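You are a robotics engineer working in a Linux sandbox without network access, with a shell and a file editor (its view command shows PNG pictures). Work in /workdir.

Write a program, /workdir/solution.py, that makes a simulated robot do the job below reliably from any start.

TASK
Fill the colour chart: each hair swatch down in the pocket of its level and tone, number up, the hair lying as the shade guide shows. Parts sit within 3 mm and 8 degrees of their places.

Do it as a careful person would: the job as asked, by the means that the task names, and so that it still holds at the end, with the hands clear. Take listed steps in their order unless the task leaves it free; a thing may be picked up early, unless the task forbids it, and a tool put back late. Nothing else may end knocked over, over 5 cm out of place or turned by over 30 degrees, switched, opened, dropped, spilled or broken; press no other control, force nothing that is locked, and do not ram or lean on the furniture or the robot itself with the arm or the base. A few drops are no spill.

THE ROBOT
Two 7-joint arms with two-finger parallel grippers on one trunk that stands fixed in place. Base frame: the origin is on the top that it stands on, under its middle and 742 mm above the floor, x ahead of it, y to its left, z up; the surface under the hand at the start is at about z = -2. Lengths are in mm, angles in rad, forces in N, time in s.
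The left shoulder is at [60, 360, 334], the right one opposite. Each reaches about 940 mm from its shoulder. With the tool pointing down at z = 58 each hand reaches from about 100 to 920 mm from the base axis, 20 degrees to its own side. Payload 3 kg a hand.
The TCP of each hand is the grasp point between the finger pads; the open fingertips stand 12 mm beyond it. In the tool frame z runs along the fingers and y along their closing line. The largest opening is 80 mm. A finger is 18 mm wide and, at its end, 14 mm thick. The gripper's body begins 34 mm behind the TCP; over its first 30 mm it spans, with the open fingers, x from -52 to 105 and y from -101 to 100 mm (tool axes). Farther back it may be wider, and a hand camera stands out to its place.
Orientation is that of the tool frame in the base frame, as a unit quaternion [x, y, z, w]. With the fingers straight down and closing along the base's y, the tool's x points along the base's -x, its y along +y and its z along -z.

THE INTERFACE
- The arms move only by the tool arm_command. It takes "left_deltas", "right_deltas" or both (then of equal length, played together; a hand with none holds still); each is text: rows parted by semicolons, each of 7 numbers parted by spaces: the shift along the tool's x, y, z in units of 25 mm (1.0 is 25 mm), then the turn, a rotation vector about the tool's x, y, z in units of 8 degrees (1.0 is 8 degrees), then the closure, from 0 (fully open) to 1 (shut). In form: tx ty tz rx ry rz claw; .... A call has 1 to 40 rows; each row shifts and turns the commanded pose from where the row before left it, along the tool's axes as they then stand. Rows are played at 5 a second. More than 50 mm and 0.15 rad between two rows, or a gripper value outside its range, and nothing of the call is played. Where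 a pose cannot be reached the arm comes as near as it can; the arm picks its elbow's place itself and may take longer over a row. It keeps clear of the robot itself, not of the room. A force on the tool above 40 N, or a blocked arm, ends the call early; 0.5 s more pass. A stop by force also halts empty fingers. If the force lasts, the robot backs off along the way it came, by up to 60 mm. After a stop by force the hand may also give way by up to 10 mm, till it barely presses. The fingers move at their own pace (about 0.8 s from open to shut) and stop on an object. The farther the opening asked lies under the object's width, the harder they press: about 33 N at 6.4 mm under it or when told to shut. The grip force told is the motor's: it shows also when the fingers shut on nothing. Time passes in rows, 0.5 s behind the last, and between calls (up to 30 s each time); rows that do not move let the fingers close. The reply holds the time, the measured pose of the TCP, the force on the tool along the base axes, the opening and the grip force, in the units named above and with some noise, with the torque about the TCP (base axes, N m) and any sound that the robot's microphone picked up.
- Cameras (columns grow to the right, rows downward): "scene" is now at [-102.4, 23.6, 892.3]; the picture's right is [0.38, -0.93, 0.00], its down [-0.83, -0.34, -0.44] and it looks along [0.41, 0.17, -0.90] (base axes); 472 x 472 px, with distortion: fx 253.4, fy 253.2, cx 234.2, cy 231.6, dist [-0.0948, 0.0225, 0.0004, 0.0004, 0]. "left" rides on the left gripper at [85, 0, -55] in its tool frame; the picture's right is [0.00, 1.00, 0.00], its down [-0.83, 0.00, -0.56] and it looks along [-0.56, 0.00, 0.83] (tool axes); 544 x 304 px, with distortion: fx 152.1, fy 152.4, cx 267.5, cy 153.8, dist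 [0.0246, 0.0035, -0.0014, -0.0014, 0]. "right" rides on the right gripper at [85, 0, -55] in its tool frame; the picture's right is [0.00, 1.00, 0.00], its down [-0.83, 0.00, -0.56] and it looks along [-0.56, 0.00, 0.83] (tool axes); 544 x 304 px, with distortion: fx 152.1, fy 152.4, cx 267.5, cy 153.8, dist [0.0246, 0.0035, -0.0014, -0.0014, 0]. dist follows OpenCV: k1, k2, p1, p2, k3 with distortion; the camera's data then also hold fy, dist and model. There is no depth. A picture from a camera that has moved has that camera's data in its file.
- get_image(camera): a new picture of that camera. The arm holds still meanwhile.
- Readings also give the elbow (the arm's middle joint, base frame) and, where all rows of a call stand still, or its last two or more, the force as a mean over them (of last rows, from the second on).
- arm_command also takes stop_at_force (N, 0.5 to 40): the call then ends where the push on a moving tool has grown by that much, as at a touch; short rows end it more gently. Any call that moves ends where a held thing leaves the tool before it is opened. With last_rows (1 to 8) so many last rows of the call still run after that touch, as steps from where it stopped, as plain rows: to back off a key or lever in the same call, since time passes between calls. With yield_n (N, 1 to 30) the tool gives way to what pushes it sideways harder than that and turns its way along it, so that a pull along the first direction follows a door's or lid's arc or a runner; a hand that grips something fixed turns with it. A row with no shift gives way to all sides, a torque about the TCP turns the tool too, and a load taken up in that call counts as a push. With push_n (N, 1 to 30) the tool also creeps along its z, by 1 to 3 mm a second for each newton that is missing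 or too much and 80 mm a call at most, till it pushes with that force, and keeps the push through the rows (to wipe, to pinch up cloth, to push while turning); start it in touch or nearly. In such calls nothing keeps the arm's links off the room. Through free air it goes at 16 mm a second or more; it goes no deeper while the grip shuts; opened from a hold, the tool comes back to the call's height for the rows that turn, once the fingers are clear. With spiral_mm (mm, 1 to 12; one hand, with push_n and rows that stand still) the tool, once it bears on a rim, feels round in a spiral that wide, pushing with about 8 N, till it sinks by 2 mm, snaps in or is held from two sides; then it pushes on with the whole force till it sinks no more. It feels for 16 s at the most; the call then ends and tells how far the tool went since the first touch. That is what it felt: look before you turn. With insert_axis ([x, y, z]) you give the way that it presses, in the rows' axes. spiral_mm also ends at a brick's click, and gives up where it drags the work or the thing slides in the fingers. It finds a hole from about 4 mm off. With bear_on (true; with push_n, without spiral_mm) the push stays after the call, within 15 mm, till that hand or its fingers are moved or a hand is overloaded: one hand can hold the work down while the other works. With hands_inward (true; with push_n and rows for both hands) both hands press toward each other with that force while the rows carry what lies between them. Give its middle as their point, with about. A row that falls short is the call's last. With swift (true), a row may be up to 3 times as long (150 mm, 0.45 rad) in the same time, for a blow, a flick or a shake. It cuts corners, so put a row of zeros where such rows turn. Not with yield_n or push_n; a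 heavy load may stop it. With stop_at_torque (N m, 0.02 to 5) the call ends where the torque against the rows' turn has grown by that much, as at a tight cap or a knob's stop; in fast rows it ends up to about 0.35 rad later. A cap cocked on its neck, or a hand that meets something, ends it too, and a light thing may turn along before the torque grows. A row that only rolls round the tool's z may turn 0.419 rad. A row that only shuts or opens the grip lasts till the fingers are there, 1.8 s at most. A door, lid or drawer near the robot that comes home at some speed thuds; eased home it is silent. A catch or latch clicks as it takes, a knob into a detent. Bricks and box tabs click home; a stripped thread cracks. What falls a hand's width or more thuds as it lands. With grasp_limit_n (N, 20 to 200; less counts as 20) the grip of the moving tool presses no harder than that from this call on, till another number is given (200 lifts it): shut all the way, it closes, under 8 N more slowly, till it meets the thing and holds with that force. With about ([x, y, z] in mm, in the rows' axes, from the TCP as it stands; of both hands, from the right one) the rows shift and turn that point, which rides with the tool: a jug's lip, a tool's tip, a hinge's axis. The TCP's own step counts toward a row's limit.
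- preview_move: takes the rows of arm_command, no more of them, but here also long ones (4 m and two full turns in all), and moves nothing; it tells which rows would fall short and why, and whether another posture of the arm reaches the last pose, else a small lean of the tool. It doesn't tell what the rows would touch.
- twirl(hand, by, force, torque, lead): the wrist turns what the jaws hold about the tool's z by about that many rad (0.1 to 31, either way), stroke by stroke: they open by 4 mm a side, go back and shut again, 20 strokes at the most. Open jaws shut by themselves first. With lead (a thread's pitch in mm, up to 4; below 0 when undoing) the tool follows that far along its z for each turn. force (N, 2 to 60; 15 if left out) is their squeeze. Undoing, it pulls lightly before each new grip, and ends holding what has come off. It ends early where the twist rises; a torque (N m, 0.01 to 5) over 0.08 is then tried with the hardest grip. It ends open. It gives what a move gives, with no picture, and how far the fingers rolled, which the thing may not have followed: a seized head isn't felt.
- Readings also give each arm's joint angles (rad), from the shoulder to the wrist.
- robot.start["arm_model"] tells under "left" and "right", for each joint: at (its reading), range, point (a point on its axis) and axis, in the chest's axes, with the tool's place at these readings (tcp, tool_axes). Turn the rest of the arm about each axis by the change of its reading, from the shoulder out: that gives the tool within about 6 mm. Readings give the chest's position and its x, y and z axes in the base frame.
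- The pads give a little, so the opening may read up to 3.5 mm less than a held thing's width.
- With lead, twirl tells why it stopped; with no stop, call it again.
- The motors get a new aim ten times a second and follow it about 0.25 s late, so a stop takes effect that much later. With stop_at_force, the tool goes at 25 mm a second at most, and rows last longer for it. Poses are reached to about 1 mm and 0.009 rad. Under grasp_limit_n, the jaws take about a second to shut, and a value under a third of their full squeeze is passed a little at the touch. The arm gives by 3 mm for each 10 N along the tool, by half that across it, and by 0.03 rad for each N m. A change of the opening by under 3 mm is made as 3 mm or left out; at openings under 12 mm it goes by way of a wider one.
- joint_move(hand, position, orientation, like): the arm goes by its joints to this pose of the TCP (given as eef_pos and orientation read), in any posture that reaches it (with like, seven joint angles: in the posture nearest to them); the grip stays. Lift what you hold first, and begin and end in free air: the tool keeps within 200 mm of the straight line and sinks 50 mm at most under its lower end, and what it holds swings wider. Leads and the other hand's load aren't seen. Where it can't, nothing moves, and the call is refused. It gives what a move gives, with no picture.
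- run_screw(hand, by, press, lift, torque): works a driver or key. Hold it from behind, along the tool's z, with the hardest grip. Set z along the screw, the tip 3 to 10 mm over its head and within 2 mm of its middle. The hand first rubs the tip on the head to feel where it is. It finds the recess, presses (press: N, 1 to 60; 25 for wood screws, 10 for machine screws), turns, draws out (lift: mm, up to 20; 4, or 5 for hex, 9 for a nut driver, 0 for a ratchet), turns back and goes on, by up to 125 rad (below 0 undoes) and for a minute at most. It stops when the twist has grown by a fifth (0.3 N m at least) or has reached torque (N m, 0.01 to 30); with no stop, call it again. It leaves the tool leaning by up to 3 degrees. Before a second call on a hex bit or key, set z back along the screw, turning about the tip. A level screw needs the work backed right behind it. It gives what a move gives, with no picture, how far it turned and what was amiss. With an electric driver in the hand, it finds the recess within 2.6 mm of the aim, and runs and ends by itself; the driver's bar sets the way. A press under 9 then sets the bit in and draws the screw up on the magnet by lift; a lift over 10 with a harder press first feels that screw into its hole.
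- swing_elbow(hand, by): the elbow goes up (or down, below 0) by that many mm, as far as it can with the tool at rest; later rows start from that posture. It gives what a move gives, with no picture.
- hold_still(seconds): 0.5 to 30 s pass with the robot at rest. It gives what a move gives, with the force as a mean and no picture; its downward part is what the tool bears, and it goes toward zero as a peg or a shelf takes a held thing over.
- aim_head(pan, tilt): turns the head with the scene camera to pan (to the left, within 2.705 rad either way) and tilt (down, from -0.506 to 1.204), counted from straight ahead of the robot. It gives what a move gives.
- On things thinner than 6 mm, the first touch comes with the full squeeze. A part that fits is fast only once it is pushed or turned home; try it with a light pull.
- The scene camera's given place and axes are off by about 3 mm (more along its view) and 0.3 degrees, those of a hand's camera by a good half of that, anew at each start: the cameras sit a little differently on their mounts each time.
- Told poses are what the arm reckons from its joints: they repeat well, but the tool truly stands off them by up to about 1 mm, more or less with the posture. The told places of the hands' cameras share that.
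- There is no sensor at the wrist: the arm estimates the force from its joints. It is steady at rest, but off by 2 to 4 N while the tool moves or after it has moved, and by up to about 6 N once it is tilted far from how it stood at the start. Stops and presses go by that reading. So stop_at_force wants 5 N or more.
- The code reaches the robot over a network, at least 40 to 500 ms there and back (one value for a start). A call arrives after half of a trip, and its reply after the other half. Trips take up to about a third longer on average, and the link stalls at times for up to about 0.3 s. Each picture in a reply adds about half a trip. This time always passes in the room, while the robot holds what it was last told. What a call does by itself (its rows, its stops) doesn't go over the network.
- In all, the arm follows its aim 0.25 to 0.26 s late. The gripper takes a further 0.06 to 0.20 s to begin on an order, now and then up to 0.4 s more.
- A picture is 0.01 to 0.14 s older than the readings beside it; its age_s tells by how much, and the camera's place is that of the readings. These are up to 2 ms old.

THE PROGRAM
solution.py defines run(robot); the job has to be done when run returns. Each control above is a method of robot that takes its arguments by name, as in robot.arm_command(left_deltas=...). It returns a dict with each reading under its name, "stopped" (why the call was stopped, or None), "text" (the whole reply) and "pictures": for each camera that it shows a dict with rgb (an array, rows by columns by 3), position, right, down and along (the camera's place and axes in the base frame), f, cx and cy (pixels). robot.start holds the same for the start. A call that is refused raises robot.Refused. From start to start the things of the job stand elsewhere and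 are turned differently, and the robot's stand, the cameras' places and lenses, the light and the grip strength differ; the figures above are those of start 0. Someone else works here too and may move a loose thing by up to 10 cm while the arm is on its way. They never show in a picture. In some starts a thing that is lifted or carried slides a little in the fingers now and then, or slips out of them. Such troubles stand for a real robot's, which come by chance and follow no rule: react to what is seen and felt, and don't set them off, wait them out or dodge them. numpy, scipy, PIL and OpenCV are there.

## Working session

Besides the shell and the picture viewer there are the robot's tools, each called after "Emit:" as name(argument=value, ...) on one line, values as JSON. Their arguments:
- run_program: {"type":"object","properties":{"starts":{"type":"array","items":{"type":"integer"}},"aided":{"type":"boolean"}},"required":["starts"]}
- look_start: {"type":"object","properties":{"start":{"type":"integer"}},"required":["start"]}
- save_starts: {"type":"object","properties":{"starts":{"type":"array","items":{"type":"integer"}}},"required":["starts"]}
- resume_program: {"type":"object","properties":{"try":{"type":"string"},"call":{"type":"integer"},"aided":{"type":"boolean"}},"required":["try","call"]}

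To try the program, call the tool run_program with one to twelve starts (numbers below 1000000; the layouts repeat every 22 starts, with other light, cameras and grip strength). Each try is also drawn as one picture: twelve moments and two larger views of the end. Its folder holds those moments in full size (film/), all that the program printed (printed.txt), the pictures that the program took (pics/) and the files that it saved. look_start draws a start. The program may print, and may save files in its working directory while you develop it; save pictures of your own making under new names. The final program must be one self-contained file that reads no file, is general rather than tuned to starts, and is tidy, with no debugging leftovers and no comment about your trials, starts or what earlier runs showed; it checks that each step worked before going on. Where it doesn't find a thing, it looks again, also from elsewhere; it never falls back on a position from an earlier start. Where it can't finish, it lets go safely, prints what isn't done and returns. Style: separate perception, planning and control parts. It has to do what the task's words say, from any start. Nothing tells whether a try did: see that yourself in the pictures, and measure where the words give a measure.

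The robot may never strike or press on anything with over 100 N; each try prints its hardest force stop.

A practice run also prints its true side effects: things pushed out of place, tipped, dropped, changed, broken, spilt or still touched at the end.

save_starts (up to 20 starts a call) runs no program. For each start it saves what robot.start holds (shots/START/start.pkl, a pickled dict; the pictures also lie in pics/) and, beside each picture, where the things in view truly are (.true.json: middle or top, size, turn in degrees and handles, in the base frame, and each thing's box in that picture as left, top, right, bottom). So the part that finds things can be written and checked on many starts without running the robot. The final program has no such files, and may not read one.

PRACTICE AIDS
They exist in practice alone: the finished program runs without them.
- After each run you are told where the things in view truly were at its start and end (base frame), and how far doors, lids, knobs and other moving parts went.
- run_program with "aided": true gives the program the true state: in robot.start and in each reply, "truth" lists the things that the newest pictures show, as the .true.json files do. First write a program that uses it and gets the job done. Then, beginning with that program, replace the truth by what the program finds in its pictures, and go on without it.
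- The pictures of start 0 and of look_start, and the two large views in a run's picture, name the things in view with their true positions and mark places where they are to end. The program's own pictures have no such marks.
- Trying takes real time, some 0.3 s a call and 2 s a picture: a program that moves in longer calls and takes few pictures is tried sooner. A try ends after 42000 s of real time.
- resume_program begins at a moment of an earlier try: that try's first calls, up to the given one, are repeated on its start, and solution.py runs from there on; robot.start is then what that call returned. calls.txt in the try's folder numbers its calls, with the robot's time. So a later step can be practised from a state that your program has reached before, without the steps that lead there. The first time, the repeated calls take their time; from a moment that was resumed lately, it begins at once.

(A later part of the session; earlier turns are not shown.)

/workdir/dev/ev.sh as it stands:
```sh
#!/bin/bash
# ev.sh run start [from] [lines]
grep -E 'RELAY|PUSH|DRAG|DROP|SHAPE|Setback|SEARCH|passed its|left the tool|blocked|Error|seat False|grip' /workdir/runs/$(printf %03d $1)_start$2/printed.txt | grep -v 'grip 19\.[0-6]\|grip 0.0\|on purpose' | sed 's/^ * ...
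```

```bash
cd /workdir/dev; grep '^R ' /workdir/runs/017_start3/printed.txt; ./ev.sh 17 3 | head -60; wc -l src/*.py
```

```text
R 0.0 0.0 14.5 7.0  ok [-0.2 -0.9  0.1] 2
R -24.0 0.0 14.5 0.0  ok [ 1.2  0.  -1.1] 0
R 0.0 -90.0 14.5 0.0 seated ok [-0.3 -0.5  0.6] -0
R 20.0 180.0 14.5 0.0 seated ok [ 1.3 -0.3  0.8] 0
R 20.0 180.0 14.5 0.0  ok [ 0.9  0.2 -0.1] -0
R 0.0 0.0 14.5 7.0  ok [-0.7 -0.  -0.5] 1
R 20.0 0.0 14.5 0.0  ok [ 0.7 -0.2  0.3] 0
R 0.0 0.0 14.5 -7.0  ok [ 1.8 -0.6  0.5] -0
R 12.0 0.0 14.5 0.0  ok [ 0.6  0.1 -0. ] -0
R 12.0 0.0 14.5 0.0  ok [-0.2  0.2 -0.3] 1
R 0.0 0.0 14.5 -7.0  ok [-1.2 -0.7 -1.1] -1
R -12.0 180.0 14.5 0.0  ok [-2.2 -0.3  0.8] -1
R 12.0 0.0 14.5 0.0  ok [-1.1 -0.7 -1.1] -0
R 0.0 90.0 14.5 -7.0  ok [0.4 0.3 0.5] -0
R 0.0 -90.0 11.5 0.0 seated ok [-0.5  0.2  0.5] -0
R -12.0 0.0 14.5 0.0  ok [-0.8  0.6 -1.1] 0
R 12.0 180.0 14.5 0.0  ok [ 0.5 -0.  -0.1] 0
R 0.0 -90.0 11.5 0.0  ok [ 1.5 -0.4  0.1] -1
R -24.0 0.0 14.5 0.0  ok [-0.1  0.3 -0.7] -0
R -24.0 180.0 14.5 0.0  ok [-0.3  0.2 -0.1] 0
R 0.0 0.0 14.5 -7.0  ok [-0.5 -1.  -0.6] -1
R -24.0 180.0 14.5 0.0  ok [-4.  -1.7 -0. ] 1
R -12.0 0.0 14.5 0.0  ok [-0.1 -0.5 -0. ] 0
R -12.0 180.0 14.5 0.0  ok [ 0.2 -0.   0.1] -0
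SEARCH 16
#127 RELAY 10 right cost 6.3 [411 -260. -5.7] -160 h0 p0 op32 turn0 [444 -246 -5.4] 180.0
grip 15.0
#142 RELAY 8.4 right cost 6.2 [509 -291 -6.2] -69 h0 p-24 op32 turn0 [493 -281. -5.4] 0.0
grip 14.8
#157 RELAY 6.4 right cost 4.8 [344. -14. 5.4] -82 h-90 p0 op32 turn0 [383. 156 -5.4] 135.0
#172 RELAY 8.1 right cost 7.1 [486 -42 4.7] -82 h180 p20 op32 turn0 [462 194 -5.4] 45.0
grip 14.8
#193 RELAY 6.6 left cost 6.8 [465 249 -5.1] 107 h180 p20 op32 turn0 [467 279 -5.4] 0.0
grip 14.8
#211 RELAY 6.4 left cost 6.1 [383. 156 -5.3] 135 h0 p0 op32 turn0 [411 156 -5.4] -135.0
grip 15.0
#226 RELAY 6.1 right cost 6 [508 -199 -5.1] 148 h0 p20 op32 turn0 [573 -271 -5.4] -0.0
grip 14.8
#250 RELAY 6.1 right cost 5.8 [574. -271 -5.1] 0 h0 p0 op32 turn0 [573 -271 -5.4] 0.0
grip 15.0
#265 RELAY 6.1 right cost 5.2 [575 -272. -4.9] -0.3 h0 p12 op32 turn0 [573 -271 -5.4] 0.0
grip 15.0
#280 RELAY 8.4 right cost 5.2 [496 -281 -5.2] 1 h0 p12 op32 turn0 [489 -281 -5.4] 180.0
grip 14.8
#295 RELAY 6.4 left cost 5.8 [411 157 -5.9] -134 h0 p0 op32 turn0 [411 156 -5.4] -135.0
grip 15.0
#316 RELAY 6.6 left cost 5.9 [468. 280 -5.5] -0.4 h180 p-12 op32 turn0 [462 279 -5.4] 180.0
grip 14.8
#335 RELAY 10 right cost 5.2 [444 -245 -5.7] -178 h0 p12 op32 turn0 [444 -246 -5.4] -180.0
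STOP #349 1 (right hand): the force on the tool passed its limit at 40 N (the readings are from after the stop) [445.9, -245.2, 22.8] [0.7, -0.1, 1.7]
grip 15.0
#356 RELAY 8.1 left cost 6.3 [464 195 -6.7] 44 h90 p0 op32 turn0 [462 194 -5.4] 45.0
#373 RELAY 4.3 left cost 4 [407 40. 5.3] -83 h-90 p0 op32 turn0 [505 -191 -5.4] 135.0
#388 RELAY 4.6 right cost 6.3 [300 -211 -6.1] 26 h0 p-12 op32 turn0 [458 -325 -5.4] 0.0
grip 15.0
#403 RELAY 4.3 right cost 6.2 [505 -191 -4.9] 134 h180 p12 op32 turn0 [503 -360 -5.4] -0.0
grip 15.0
#421 RELAY 6.6 left cost 3.5 [464 279 -4.6] 179 h-90 p0 op32 turn0 [462 279 -5.4] -180.0
#440 RELAY 4.6 right cost 6 [458 -324 -6.5] 0.3 h0 p-24 op32 turn0 [458 -325 -5.4] 0.0
grip 14.8
#457 RELAY 6.6 left cost 6.3 [460 280. -5.3] 178 h180 p-24 op32 turn0 [462 279 -5.4] 180.0
grip 14.8
#483 RELAY 6.4 left cost 5.8 [411 157 -5.5] -135 h0 p0 op32 turn0 [411 156 -5.4] -135.0
grip 15.0
#502 RELAY 10 right cost 7.5 [445 -245 -5.4] -179 h180 p-24 op32 turn0 [409 -290 -5.4] 180.0
grip 14.8
#524 RELAY 8.6 right cost 6.6 [337 -406. -6.2] -28 h0 p-12 op32 turn0 [425 -172 -5.4] 45.0
grip 15.0
#536 RELAY 6.6 left cost 5.6 [462 279 -5.5] -179 h180 p-12 op32 turn0 [462 279 -5.4] 180.0
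grip 15.0
   210 src/a_geometry.py
   703 src/b_perception.py
   683 src/c_planning.py
   152 src/d_control.py
   381 src/e_job.py
  2129 total
```

```bash
cd /workdir/dev; cat ex11.py; cat src/c_planning.py
```

```text
def true_list(job,name):
    job.picture(name);return [t for t in DBG['truth'] if t['name']=='hair swatch']
def _run(robot):
    job=Job(robot);job.find_scene();key=round(robot.start['pictures']['scene']['position'][0],1)
    rng=np.random.default_rng(int(abs(key)*10));sc,pl=job.scene,job.planner;job.survey()
    for k in range(4): job.insert(pl.next_move(sc.swatches,job.active))
    n=0
    for k in range(400):
        if n>=24: break
        sw=sc.swatches[rng.integers(len(sc.swatches))];name='left' if sw.pose[1,3]>0 else 'right'
        v=(rng.choice([0,0,0,-12,12,-24,20]),rng.choice([0,180]),14.5);v+=(rng.choice([0,-7,7])*(v[0]==0),)
        if k%5==0: v=(0,rng.choice([-90,90]),rng.choice([11.5,14.5]),rng.choice([0,-7,7]))
        if not sw.level: continue
        m=pl.relay(name,sw,[block_grasp(*v)])
        if m.cost>12: continue
        n+=1;s=sc.seated(sw)
        try: job.relay(m);r='ok %s %.0f'%(place_of(inverse(m.target)@sw.pose).round(1),np.degrees(yaw_of(inverse(m.target)@sw.pose)))
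        except Setback as e: r=str(e);job.recover(m)
        print('R',*map(float,v),'seated' if s else '',r)
# ----------------------------------------------------------------------------
# Planning
# ----------------------------------------------------------------------------

LIFT = 42.0
ROW_LENGTH, ROW_TURN = 36.0, 0.14
RELEASE_GAP = 8.0
EASY, HARD = 4.0, 20.0
RELAY_COST, PUSH_COST, DRAG_COST, FAILURE_COST, CHANGE_COST = 2.0, 2.5, 7.0, 2.5, 1.5
RUN_UP, LONGEST_SLIDE = 3.5, 90
TURN_PITCHES = np.radians((-27, 44))
MOST_STRAY = 130.0
JOINT_MARGIN = 0.06
ROBOT_MARGIN = 16.0
GUIDE_MARGIN = 9.0
BODY_MARGIN = 4.0
FINGER_MARGIN = 1.0
NEIGHBOURHOOD = 45.0
HAND_BOXES = (
    ((-22, -102, -115), (22, 102, -33)),
    ((77, -16, -78), (107, 16, -46)),
    ((20, -6, -97), (80, 6, -62)),
    ((-55, -17, -79), (-22, 17, -41)),
)


def pointing_down(heading, lean=(0, 0, 0)):
    """Tool orientation with the camera side toward a heading, then leaned about the base axes."""
    return pose_of(turn=lean) @ level_pose(0, 0, 0, heading) @ pose_of(turn=(np.pi, 0, 0))


def heading_and_lean(tools):
    axis = np.cross(-UP, tools[..., :3, 2])
    lean = unit(axis) * np.arctan2(length(axis), -tools[..., 2, 2])[..., None]
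    upright = pose_of(turn=-lean) @ tools
    return np.arctan2(upright[..., 1, 0], upright[..., 0, 0]), lean


def finger_boxes(opening):
    boxes = []
    for side in (-1, 1):
        for half, near, far, z0, z1 in ((9, 0, 14, -6, FINGERTIP), (10, 4, 21, -18, -6), (11, 10, 27, -34, -18)):
            y0, y1 = sorted((side * (opening / 2 + near), side * (opening / 2 + far)))
            boxes.append(((-half, y0, z0), (half, y1, z1)))
    return boxes


class Arm:
    """Kinematics of one arm, and balls that cover its links."""

    def __init__(self, model, chest):
        self.zero = np.array(model["at"])
        self.low, self.high = np.array(model["range"]).T + np.array([[JOINT_MARGIN], [-JOINT_MARGIN]])
        self.points = transform(chest, model["point"])
        self.axes = unit(np.array(model["axis"]) @ chest[:3, :3].T)
        turn = Rotation.from_matrix(np.array(model["tool_axes"]).T).as_rotvec()
        self.tool_at_zero = chest @ pose_of(model["tcp"], turn)
        self.shoulder = self.points[0]
        self.sense = np.sign(self.axes[0, 2])
        self.twists = np.zeros((7, 4, 4))
        self.twists[:, :3, :3] = np.cross(np.eye(3), self.axes[:, None])
        self.twists[:, :3, 3] = np.cross(self.points, self.axes)
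        self.links, self.centres, self.radii = (np.array(column) for column in zip(*self.link_balls()))
        foot = [(0, 0, z, 79) for z in range(15, 300, 30)] + [(-85, 0, 20, 62), (-45, -25, 5, 57), (-45, 25, 5, 57)]
        self.foot = np.array(foot) + (*self.shoulder[:2], 0, 0)

    def link_balls(self):
        _, shoulder, upper, elbow, wrist, _, flange = self.points
        forearm = self.sense * self.axes[4]
        aside = self.sense * self.axes[5]
        back = -self.tool_at_zero[:3, 2]
        balls = [(1, shoulder + d * self.axes[1], 60) for d in (-70, 0, 70)]
        balls += [(1, shoulder + share * (upper - shoulder), 60) for share in (0.3, 0.55, 0.8)]
        balls += [(3, elbow + d * self.axes[3], 60) for d in (-55, 55)]
        balls += [(4, wrist - d * forearm, 58) for d in (330, 270, 210)]
        balls += [(4, wrist - d * forearm + 75 * aside, 40) for d in (140, 70)]
        balls += [(4, wrist + d * aside, 55) for d in (0, 75)]
        balls += [(5, flange + d * back, 48) for d in (40, 70, 105, 145)]
        return balls

    def motions(self, joints):
        """How each link has moved from the model's posture, for a stack of postures."""
        angles = (joints - self.zero)[..., None, None]
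        steps = np.eye(4) + np.sin(angles) * self.twists + (1 - np.cos(angles)) * (self.twists @ self.twists)
        return np.stack(list(itertools.accumulate(np.moveaxis(steps, -3, 0), np.matmul)), -3)

    def tool(self, joints):
        return self.motions(joints)[..., -1, :, :] @ self.tool_at_zero

    def balls(self, joints):
        return transform(self.motions(joints)[..., self.links, :, :], self.centres[:, None])[..., 0, :]

    def hull(self, joints):
        """Balls (x, y, z, radius) round the links and the gripper."""
        gripper = transform(self.tool(joints), [(0, -65, -70), (0, 65, -70), (65, 0, -70), (0, 0, -35)])
        return np.vstack([with_radius(self.balls(joints), self.radii), with_radius(gripper, 55)])

    def bearing(self, tools):
        reach = place_of(tools) - self.shoulder
        return np.arctan2(reach[..., 1], reach[..., 0])

    def wound_heading(self, tool, joints):
        """The tool's heading, counted on through the turns that the last joint has made."""
        expected = self.bearing(tool) + np.pi - self.sense * joints[6]
        return expected + wrapped(heading_and_lean(tool)[0] - expected)

    def solve(self, tools, headings=None):
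        """Postures with the elbow up for a stack of tool poses, and which of them reach."""
        bearing = self.bearing(tools)
        joints = np.tile([0, 0.3, 0, 2.2, 0, np.pi - 2.5, 0], (len(tools), 1))
        joints[:, 0] = self.sense * bearing
        if headings is None:
            middle = (self.low[6] + self.high[6]) / 2
            joints[:, 6] = middle + wrapped(self.sense * (bearing + np.pi - heading_and_lean(tools)[0]) - middle)
        else:
            joints[:, 6] = self.sense * (bearing + np.pi - headings)
        for pull in [0.4] * 16 + [0.0] * 8:
            joints, error = self.approach(joints, tools, pull)
        return joints, error < 0.004

    def approach(self, joints, tools, pull=0.0):
        """One least-squares step toward the tool poses, with a pull toward the usual posture."""
        scale = 300.0
        motions = self.motions(joints)
        now = motions[:, -1] @ self.tool_at_zero
        turn = Rotation.from_matrix(tools[:, :3, :3] @ now[:, :3, :3].transpose(0, 2, 1)).as_rotvec()
        error = np.hstack([(place_of(tools) - place_of(now)) / scale, turn])
        axes = (motions[..., :3, :3] @ self.axes[..., None])[..., 0]
        levers = place_of(now)[:, None] - transform(motions, self.points[:, None])[:, :, 0]
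        columns = np.concatenate([np.cross(axes, levers) / scale, axes], -1)
        jacobian = columns.transpose(0, 2, 1)
        wish = -pull * joints * (0, 0, 1, 0, 0.5, 0, 0)
        wish += 2 * pull * (np.clip(joints, self.low + 0.15, self.high - 0.15) - joints)
        missing = error[..., None] - jacobian @ wish[..., None]
        step = wish + (columns @ np.linalg.solve(jacobian @ columns + 1e-3 * np.eye(6), missing))[..., 0]
        return np.clip(joints + step / np.maximum(1, length(step) / 0.6)[:, None], self.low, self.high), length(error)

    def track(self, joints, tools):
        """The postures along a path when the joints move as little as they can, as the robot's do."""
        postures = [joints[None]]
        for tool in np.repeat(tools, 2, 0):
            postures.append(self.approach(postures[-1], tool[None])[0])
        return np.vstack(postures[2::2])

    def strain(self, joints):
        """How awkward postures are: 0 for an easy one."""
        near_limit = np.maximum(0, 0.25 - np.minimum(joints - self.low, self.high - joints)).sum(-1)
        stretched = np.maximum(0, 1.0 - joints[..., 3])
        return 4 * near_limit + 2 * stretched + 0.7 * abs(joints[..., 2]) + 0.4 * abs(joints[..., 4])

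    def rest_poses(self):
        """High over the arm's own side, out of the other arm's way and of the scene camera's view."""
        bearings = self.sense * np.arange(-0.1, 0.9, 0.1)
        return moved(level_pose(0, 0, 0, bearings) @ moved(pointing_down(np.pi), (310, 0, 160)), self.shoulder)


def swatch_points(count):
    """Points on the block and a little over the hair, with so many along each edge."""
    shares = np.linspace(-1, 1, count)
    block = grid(10 * shares, 8 * shares, (0, BLOCK_HEIGHT))
    side, y = grid(shares, np.linspace(-48, -8, 2 * count - 2, endpoint=False)).T
    hair = [side * np.interp(y, (-48, -38, -8), (12.5, 12, 7)), y, np.interp(y, (-48, -38, -8), (6, 10, 14.5))]
    return np.vstack([block, np.column_stack(hair)])


def hair_surface():
    y, z, wide, thick = HAIR_SECTIONS.T
    return np.vstack([np.column_stack([wide * np.cos(a), y, z + thick * np.sin(a)]) for a in np.arange(12) * np.pi / 6])


SWATCH_POINTS, HAIR_SURFACE = swatch_points(3), hair_surface()
RIM_POINTS = grid((-14, 0, 14), (-12, 0, 12), [RIM_HEIGHT - FINGER_MARGIN])
POST_BALLS = np.array([(20 - 0.2 * max(z, 100), 0, z, 25) for z in range(60, 900, 20)])
POST_FOOT = np.array([(48 * np.cos(a), 48 * np.sin(a), z, 15) for a in np.arange(-2, 2.1, 0.25) for z in (10, 40)])


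def with_radius(points, radius):
    return np.column_stack([points, np.broadcast_to(radius, len(points))])


class Room:
    """What one arm has to keep clear of."""

    def __init__(self, arm, other_arm, other_joints, scene, swatches):
        chart, guide = scene.chart, scene.guide
        self.arm, self.table, self.chart, self.guide = arm, scene.table, chart, guide
        self.robot = np.vstack([POST_BALLS, other_arm.foot, other_arm.hull(other_joints)]) + (0, 0, 0, ROBOT_MARGIN)
        self.own_foot = arm.foot + (0, 0, 0, ROBOT_MARGIN)
        slope = np.linspace(0, 1, 24)[:, None] * (0, GUIDE_DEPTH, GUIDE_HEIGHT)
        half = np.array([GUIDE_WIDTH / 2, 0, 0])
        edges = np.vstack([slope - half, slope + half, slope[-1] + np.linspace(-1, 1, 30)[:, None] * half])
        low = [transform(pose, SWATCH_POINTS) for pose in swatches]
        low += [transform(chart.pocket(shade), RIM_POINTS) for shade in SHADES]
        self.things = np.vstack([with_radius(transform(guide, edges), GUIDE_MARGIN), with_radius(np.vstack(low), 0), POST_FOOT])

    def tall_distance(self, points):
        """Distance from the shade guide and the walls."""
        x, y, z = np.moveaxis(transform(inverse(self.guide), points), -1, 0)
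        face = (z * GUIDE_DEPTH - y * GUIDE_HEIGHT) / np.hypot(GUIDE_DEPTH, GUIDE_HEIGHT)
        guide = np.maximum.reduce([face, abs(x) - GUIDE_WIDTH / 2, z - GUIDE_HEIGHT]) - GUIDE_MARGIN
        return np.minimum(guide, self.table.wall_distance(points))

    def fixture_distance(self, points):
        on_chart = transform(inverse(self.chart.pose), points)
        return np.minimum.reduce([box_distance(on_chart, BOARD_BOX), box_distance(on_chart, TABS_BOX), self.tall_distance(points)])

    def surface_distance(self, points):
        return np.minimum(self.fixture_distance(points), points[..., 2] - self.chart.table + FINGER_MARGIN)

    def ground_slack(self, swatches):
        """Free table round swatches that lie at these poses."""
        points = transform(swatches, SWATCH_POINTS * (1, 1, 0) + UP)
        low = self.things[self.things[:, 2] < self.chart.table + 30]
        things = (length(points[..., None, :2] - low[:, :2]) - low[:, 3]).min(-1)
        edge = self.table.edge_distance(points) - 40
        return np.minimum.reduce([things, self.fixture_distance(points), edge]).min(-1)

    def open_ground(self):
        """Places on the table, before the robot, that are far from everything tall."""
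        points = transform(self.chart.pose, grid(span(440, 20), span(320, 20), [1]))
        robot = np.vstack([self.robot, self.own_foot, POST_FOOT])
        robot = robot[robot[:, 2] < 100]
        space = np.minimum((length(points[:, None, :2] - robot[:, :2]) - robot[:, 3]).min(1), self.tall_distance(points))
        return points[(space > 110) & (self.fixture_distance(points) > 30) & (self.chart.floor(points) == self.chart.table) & (points[:, 0] > 150)]

    def box_slack(self, frames, boxes, balls, reach):
        """Least gap between boxes that ride on the frames and the room."""
        places = place_of(frames)
        balls = balls[box_distance(balls[:, :3], (places.min(0), places.max(0))) < reach + balls[:, 3]]
        local = transform(inverse(frames), balls[:, :3])
        gaps = [(box_distance(local, box) - balls[:, 3]).min(-1, initial=99) for box in boxes]
        outer = np.vstack([corners(box) for box in boxes])
        return np.minimum.reduce(gaps + [self.surface_distance(transform(frames, outer)).min(-1)])

    def finger_slack(self, tools, opening):
        return self.box_slack(tools, finger_boxes(opening), self.things, 100) - FINGER_MARGIN

    def load_slack(self, swatches):
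        return self.box_slack(swatches, (BLOCK_BOX, HAIR_BOX), self.things, 70) - BODY_MARGIN

    def body_slack(self, tools, joints):
        """Room to spare for the gripper's body and the arm's links."""
        arm = self.arm
        hand = self.box_slack(tools, HAND_BOXES, np.vstack([self.things, self.robot, self.own_foot]), 190) - BODY_MARGIN
        balls = arm.balls(joints)
        upper, wrist, moving = arm.links <= 1, arm.links >= 4, slice(3, None)
        local = transform(inverse(tools), balls[:, upper])
        gaps = [box_distance(local, box) - arm.radii[upper] - ROBOT_MARGIN for box in HAND_BOXES]
        gaps += [self.tall_distance(balls[:, moving]) - arm.radii[moving] - 10]
        gaps += [(length(balls[:, moving, None] - self.robot[:, :3]) - self.robot[:, 3]).min(-1) - arm.radii[moving]]
        gaps += [(length(balls[:, wrist, None] - self.own_foot[:, :3]) - self.own_foot[:, 3]).min(-1) - arm.radii[wrist]]
        return np.minimum(hand, np.hstack(gaps).min(-1))

    def intrusion(self, tools):
        """How far the gripper comes into the space of the post's plate."""
        plate = grid(np.linspace(20, POST_PLATE[1][0], 5), np.linspace(POST_PLATE[0][1], POST_PLATE[1][1], 5), (87, 105))
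        local = transform(inverse(tools), plate)
        inside = np.minimum.reduce([box_distance(local, box) for box in HAND_BOXES]) < BODY_MARGIN
        return (inside * (POST_PLATE[1][0] + 10 - plate[:, 0])).max(-1)

    def judge(self, tools, opening):
        """Cost of standing at each tool pose: infinite where the arm can't."""
        costs = np.full(len(tools), np.inf)
< truncated lines 285-432 >
...ch: Swatch = None
    hand: str = None
    grasp: Grasp = None
    target: np.ndarray = None


def cheapest(moves):
    return min([Move(np.inf), *moves], key=lambda move: move.cost)


class Planner:
    """Chooses what to do next, with which hand and from where to look."""

    def __init__(self, arms, scene):
        self.arms, self.scene = arms, scene
        self.failures = {hand: [] for hand in HANDS}
        self.seating = {}
        self.rests = {hand: self.rest_pose(arm) for hand, arm in arms.items()}
        self.rest_joints = {hand: arm.solve(self.rests[hand][None])[0][0] for hand, arm in arms.items()}

    def rest_pose(self, arm):
        poses = arm.rest_poses()
        return poses[np.minimum(self.scene.table.wall_distance(place_of(poses)), 125).argmax()]

    def room(self, hand, without=None, other_joints=None, also=()):
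        other = other_hand(hand)
        swatches = [swatch.pose for swatch in self.scene.swatches if swatch is not without] + list(also)
        joints = self.rest_joints[other] if other_joints is None else other_joints
        return Room(self.arms[hand], self.arms[other], joints, self.scene, swatches)

    def seating_costs(self, hand, swatch):
        if (hand, swatch.shade) not in self.seating:
            chart = self.scene.chart
            room = self.room(hand, swatch, also=[chart.pocket(shade) for shade in SHADES if shade != swatch.shade])
            costs = visit_costs(room, chart.pocket(swatch.shade), GRASPS, BLOCK_WIDTH + RELEASE_GAP)
            self.seating[hand, swatch.shade] = costs[0]
        return self.seating[hand, swatch.shade]

    def taking_costs(self, hand, swatch, poses, grasps):
        """Cost of each grasp (columns) at each pose (rows); it is higher near what has failed before."""
        costs = visit_costs(self.room(hand, swatch), poses, grasps) + [grasp.cost for grasp in grasps]
        for failed in self.failures[hand]:
            change = inverse(failed) @ tools_for(poses, grasps)
            likeness = 0.2 + 0.8 * np.exp(6 * (np.trace(change, axis1=-2, axis2=-1) - 4))
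            costs += FAILURE_COST * likeness * np.exp(-(length(place_of(change)) / 20) ** 2)
        return costs

    def note_failure(self, move):
        self.failures[move.hand].append(move.swatch.pose @ move.grasp.tool)

    def onward_costs(self, swatch, poses, count=len(GRASPS)):
        """Cost of the next handling of a swatch that is left at each of these poses."""
        if tilt_of(poses[0]) > OVERTURNED:
            grasps = fitting(turning_grasps(poses[0], self.scene.chart.table))
        else:
            grasps = carrying_grasps(poses[0], GRASPS[:count])
        costs = [np.full(len(poses), HARD)]
        for hand in HANDS if grasps else ():
            seating = np.minimum(self.seating_costs(hand, swatch)[:count], 2 * RELAY_COST) if swatch.level else 0
            costs.append((self.taking_costs(hand, swatch, poses, grasps) + seating).min(1))
        return np.min(costs, 0)

    def pocket_free(self, swatch):
        """Whether no other swatch lies astray on the chart at or beside this one's pocket."""
        seated = Swatch(self.scene.chart.pocket(swatch.shade))
        others = [transform(other.pose, [BLOCK_MIDDLE, (0, -40, 4)]) for other in self.scene.astray() if other is not swatch]
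        return all(seated.distance(block) > NEIGHBOURHOOD and seated.distance(hair) > 28 for block, hair in others)

    def insertion(self, hand, swatch):
        costs = self.taking_costs(hand, swatch, swatch.pose, GRASPS)[0] + self.seating_costs(hand, swatch)
        return Move(costs.min(), "insert", swatch, hand, GRASPS[costs.argmin()], self.scene.chart.pocket(swatch.shade))

    def free_places(self, room, near, count=24):
        """Swatch poses on bare table, the nearest first."""
        chart = self.scene.chart
        points = transform(chart.pose, grid(span(440, 40), span(320, 40), [0]))
        places = []
        for point in sorted(points, key=lambda point: length(point - near) + 0.5 * length(point - place_of(chart.pose))):
            poses = level_pose(*point, np.arange(8) * np.pi / 4) @ shift(y=20)
            if room.ground_slack(poses[:1]) > 20:
                places.append(poses[room.ground_slack(poses) > 20])
                if len(places) == count:
                    break
        return np.vstack(places)

    def lay_downs(self, hand, swatch, grasp, near):
        """Moves that leave a swatch where one of the hands can take it on, the best first."""
        room = self.room(hand, swatch)
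        places = rested(self.free_places(room, near) @ turned(swatch.pose, grasp), room.chart.table + 3 * (not swatch.level))
        costs = visit_costs(room, places, [grasp])[:, 0] + self.onward_costs(swatch, places, 2)
        costs += length(place_of(places) - near) / 500
        return [Move(costs[i], "relay", swatch, hand, grasp, places[i]) for i in np.argsort(costs) if np.isfinite(costs[i])]

    def relay(self, hand, swatch, grasps):
        """Take the swatch with the best of these grasps, and put it down where it is easier to handle."""
        grasps = fitting(grasps)
        taking = self.taking_costs(hand, swatch, swatch.pose, grasps)[0] if grasps else [np.inf]
        if np.isinf(min(taking)):
            return Move(np.inf)
        move = cheapest(self.lay_downs(hand, swatch, grasps[taking.argmin()], place_of(swatch.pose)))
        return replace(move, cost=move.cost + taking.min() + RELAY_COST)

    def lanes(self, swatch):
        """The directions in which there is free table to slide a swatch: cost, direction and the poses on the way."""
        room = self.room(HANDS[0], swatch)
        least = min(5.0, room.ground_slack(swatch.pose[None])[0] - 1)
        distances, open_ground = np.arange(10, 210, 10), room.open_ground()
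        for direction in np.arange(24) * np.pi / 12:
            lane = swatch.pose @ pose_of(distances[:, None] * (np.cos(direction), np.sin(direction), 0))
            free = (np.minimum.accumulate(room.ground_slack(lane)) > least).sum()
            stops = [stop for stop in (2, 5, 8, 13, 19) if stop < free]
            if stops:
                swerved = (lane[stops, None] @ level_pose(0, -10, 0, span(0.6, 0.6)) @ shift(y=10)).reshape(-1, 4, 4)
                costs = self.onward_costs(swatch, swerved, 6).reshape(len(stops), -1).mean(1) / 2
                costs += length(place_of(lane[stops, None]) - open_ground).min(1) / 20 + distances[stops] / 70
                yield costs.min(), direction, lane[:min(stops[costs.argmin()] + 1, LONGEST_SLIDE // 10)]

    def slide(self, swatch):
        """Push the swatch, or else draw it by its top, toward where it can be taken."""
        best = Move(np.inf)
        lanes = sorted(self.lanes(swatch), key=lambda lane: lane[0])
        means = (("push", pushers, PUSH_COST), ("drag", draggers, DRAG_COST))
        for (cost, direction, lane), (kind, ways, extra), hand, opening in itertools.product(lanes, means, HANDS, (0, FULL_OPENING)):
            if cost + extra < best.cost:
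                grasps = ways(direction, opening)
                starts = self.taking_costs(hand, swatch, swatch.pose, grasps)[0]
                able = np.argsort(starts)[:8]
                way = visit_costs(self.room(hand, swatch), lane[::-2], [grasps[i] for i in able]).max(0)
                costs = cost + extra + 0.7 * starts[able] + 0.3 * way
                best = cheapest([best, Move(costs.min(), kind, swatch, hand, grasps[able[costs.argmin()]], lane[-1])])
        return best

    def best_move(self, swatches, active):
        """The easy swatches go first, which makes room round the hard ones."""
        scene = self.scene
        ready = [swatch for swatch in swatches if swatch.level and not scene.seated(swatch) and self.pocket_free(swatch)]
        moves = [self.insertion(hand, swatch) for hand in HANDS for swatch in ready]
        easy = [move for move in moves if move.cost < EASY]
        if easy:
            return min(easy, key=lambda move: move.cost + CHANGE_COST * (move.hand != active))
        for swatch in swatches:
            on_table = not scene.seated(swatch) and swatch not in scene.astray()
            turns = turning_grasps(swatch.pose, scene.chart.table) if on_table else []
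            ways = [self.relay(hand, swatch, turns) for hand in HANDS]
            if cheapest(ways).kind is None:
                ways = [self.relay(hand, swatch, carrying_grasps(swatch.pose, GRASPS + SPARE_GRASPS)) for hand in HANDS]
            moves += ways + ([self.slide(swatch)] if on_table and swatch.level else [])
        return cheapest(moves)

    def next_move(self, swatches, active):
        """What lies astray on the chart is cleared first, if need be by lifting its neighbours out of their pockets."""
        scene = self.scene
        astray = scene.astray()
        neighbours = [[other] for swatch in astray for other in scene.near(block_middle(swatch.pose), NEIGHBOURHOOD) if other not in astray]
        for group in (astray, *neighbours, scene.loose()):
            move = self.best_move([swatch for swatch in group if swatch in swatches], active)
            if move.kind:
                break
        return move

    def stands_over(self, move):
        """Where to look from before taking a swatch: the camera over it if there is room, then the fingers."""
        hover = moved(move.swatch.pose @ move.grasp.tool, LIFT * UP)
        aside = (place_of(move.swatch.pose) - transform(hover, [CAMERA_PLACE])[0]) * (1, 1, 0)
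        way = moved(hover, np.linspace(0, 0.9, 7)[:, None] * aside)
        costs = self.room(move.hand).judge(way, move.grasp.opening)
        clear = way[np.maximum.accumulate(costs) < costs[0] + 1]
        return [clear[-1], hover] if len(clear) > 2 and length(aside) > 30 else [hover]

    def chart_outlooks(self):
        """Tool poses from which a hand camera sees the whole chart with its headings."""
        places = [(-20, -65, 180), (-20, -30, 205), (-40, -90, 160), (10, -50, 230)]
        return [self.scene.chart.pose @ moved(pointing_down(-np.pi / 2), place) for place in places]

    def outlooks(self, point, height, tools, earlier=()):
        """Hands and tool poses from which to look at a point, the best first.

        tools are where the hands are now; the direction is to differ from those of earlier views.
        """
        sideways = (0, -height - 40, height + 40) if earlier else (0,)
        heading, pitch, ahead, aside, far = grid(np.arange(12) * np.pi / 6, span(0.6, 0.3), (65, 20), sideways, (1, 1.4)).T
        poses = moved(pointing_down(heading), point) @ pose_of(turn=pitch[:, None] * (0, 1, 0))
        poses = poses @ pose_of(-np.column_stack([ahead, aside, height * far]))
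        directions = unit(transform(poses, [CAMERA_PLACE])[:, 0] - point)
        poor = 4 * (1 - directions[:, 2]) + 2 * (far - 1) + abs(pitch)
        for view in earlier:
            poor += 6 * np.exp(-(length(directions - unit(place_of(view.pose) - point)) / 0.7) ** 2)
        poor[place_of(poses)[:, 2] < point[2] + LIFT] = np.inf
        choices = []
        for hand, tool in tools.items():
            way = length(place_of(poses) - place_of(tool)) / 400 + abs(wrapped(heading - heading_and_lean(tool)[0])) / 3
            costs = self.room(hand).judge(poses, FULL_OPENING) + poor + way
            choices += [(costs[i], hand, poses[i]) for i in np.argsort(costs)[:3] if np.isfinite(costs[i])]
        return [choice[1:] for choice in sorted(choices, key=lambda choice: choice[0])]


def tools_at(states):
    """Tool poses from rows of x, y, z, wound heading and the leans about x and y."""
    lean = np.concatenate([states[..., 4:], np.zeros_like(states[..., :1])], -1)
    return moved(pointing_down(states[..., 3], lean), states[..., :3])


def state_of(arm, tool, joints):
    return np.r_[place_of(tool), arm.wound_heading(tool, joints), heading_and_lean(tool)[1][:2]]


def rows_needed(change):
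    return np.hypot(length(change[..., :3]) / ROW_LENGTH, 1.1 * length(change[..., 3:]) / ROW_TURN)


def states_between(start, goal, density=1):
    return np.linspace(start, goal, int(density * rows_needed(goal - start)) + 2)[1:]


def via_states(start, goal, count=40):
    """States that a detour may pass: near its two ends and scattered between them."""
    random = np.random.default_rng(0)
    shares = np.r_[np.zeros((count, 6)), np.ones((count, 6)), random.random((2 * count, 2)).repeat(3, 1)]
    states = start + shares * (goal - start)
    spread = random.uniform(40, 260, (len(states), 1))
    states[:, :3] += spread * random.uniform((-1, -1, -0.5), (1, 1, 1), (len(states), 3))
    states[:, 2] = np.maximum(states[:, 2], min(start[2], goal[2]))
    states[2 * count:, 4:] = 0
    return states


def routes(room, tool, joints, goal_tool, opening, held=None):
    """Clear ways to a tool pose, as stacks of poses and of their usual postures, the shortest first."""
    arm = room.arm
    ends = np.array([state_of(arm, tool, joints), state_of(arm, goal_tool, arm.solve(goal_tool[None])[0][0])])

    def slacks(states):
        tools = tools_at(states)
        postures, reached = arm.solve(tools, states[:, 3])
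        gaps = [reached - 0.5, room.finger_slack(tools, opening) - 12, room.body_slack(tools, postures) - 4, -room.intrusion(tools)]
        return np.array(gaps + ([] if held is None else [room.load_slack(tools @ held)]))

    allowed = np.minimum(slacks(ends).min(1, keepdims=True), 0) - 0.3
    nodes = np.vstack([ends, via_states(*ends)])
    nodes = nodes[(slacks(nodes) > allowed).all(0)]
    costs = rows_needed(nodes[:, None] - nodes) + 1

    @functools.cache
    def clear(a, b):
        return (slacks(states_between(nodes[a], nodes[b], 2)) > allowed).all()

    for _ in range(400):
        distances, towards_goal = dijkstra(costs, indices=1, return_predecessors=True)
        if np.isinf(distances[0]):
            return
        path = [0]
        while path[-1] != 1:
            path.append(towards_goal[path[-1]])
        legs = list(zip(path, path[1:]))
        blocked = next((leg for leg in legs if not clear(*leg)), None)
        if blocked is None:
            states = np.vstack([ends[:1]] + [states_between(nodes[a], nodes[b]) for a, b in legs])
            yield tools_at(states), arm.solve(tools_at(states), states[:, 3])[0]
            blocked = max(legs, key=lambda leg: costs[leg])
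        costs[blocked] = costs[blocked[::-1]] = 0
        for node in set(blocked) - {0, 1}:
            costs[node] *= 1.15
            costs[:, node] *= 1.15


def safe_stretch(room, joints, tools, postures):
    """Index of the last pose of a route before the elbow, left to itself, strays too far from its usual place."""
    tracked = room.arm.track(joints, tools)
    stray = length(room.arm.balls(tracked) - room.arm.balls(postures)).max(1)
    safe = (room.body_slack(tools, tracked) > np.minimum(room.body_slack(tools, postures) - 3, 5)) & (stray < MOST_STRAY)
    return int(np.cumprod(safe[1:]).sum())
```

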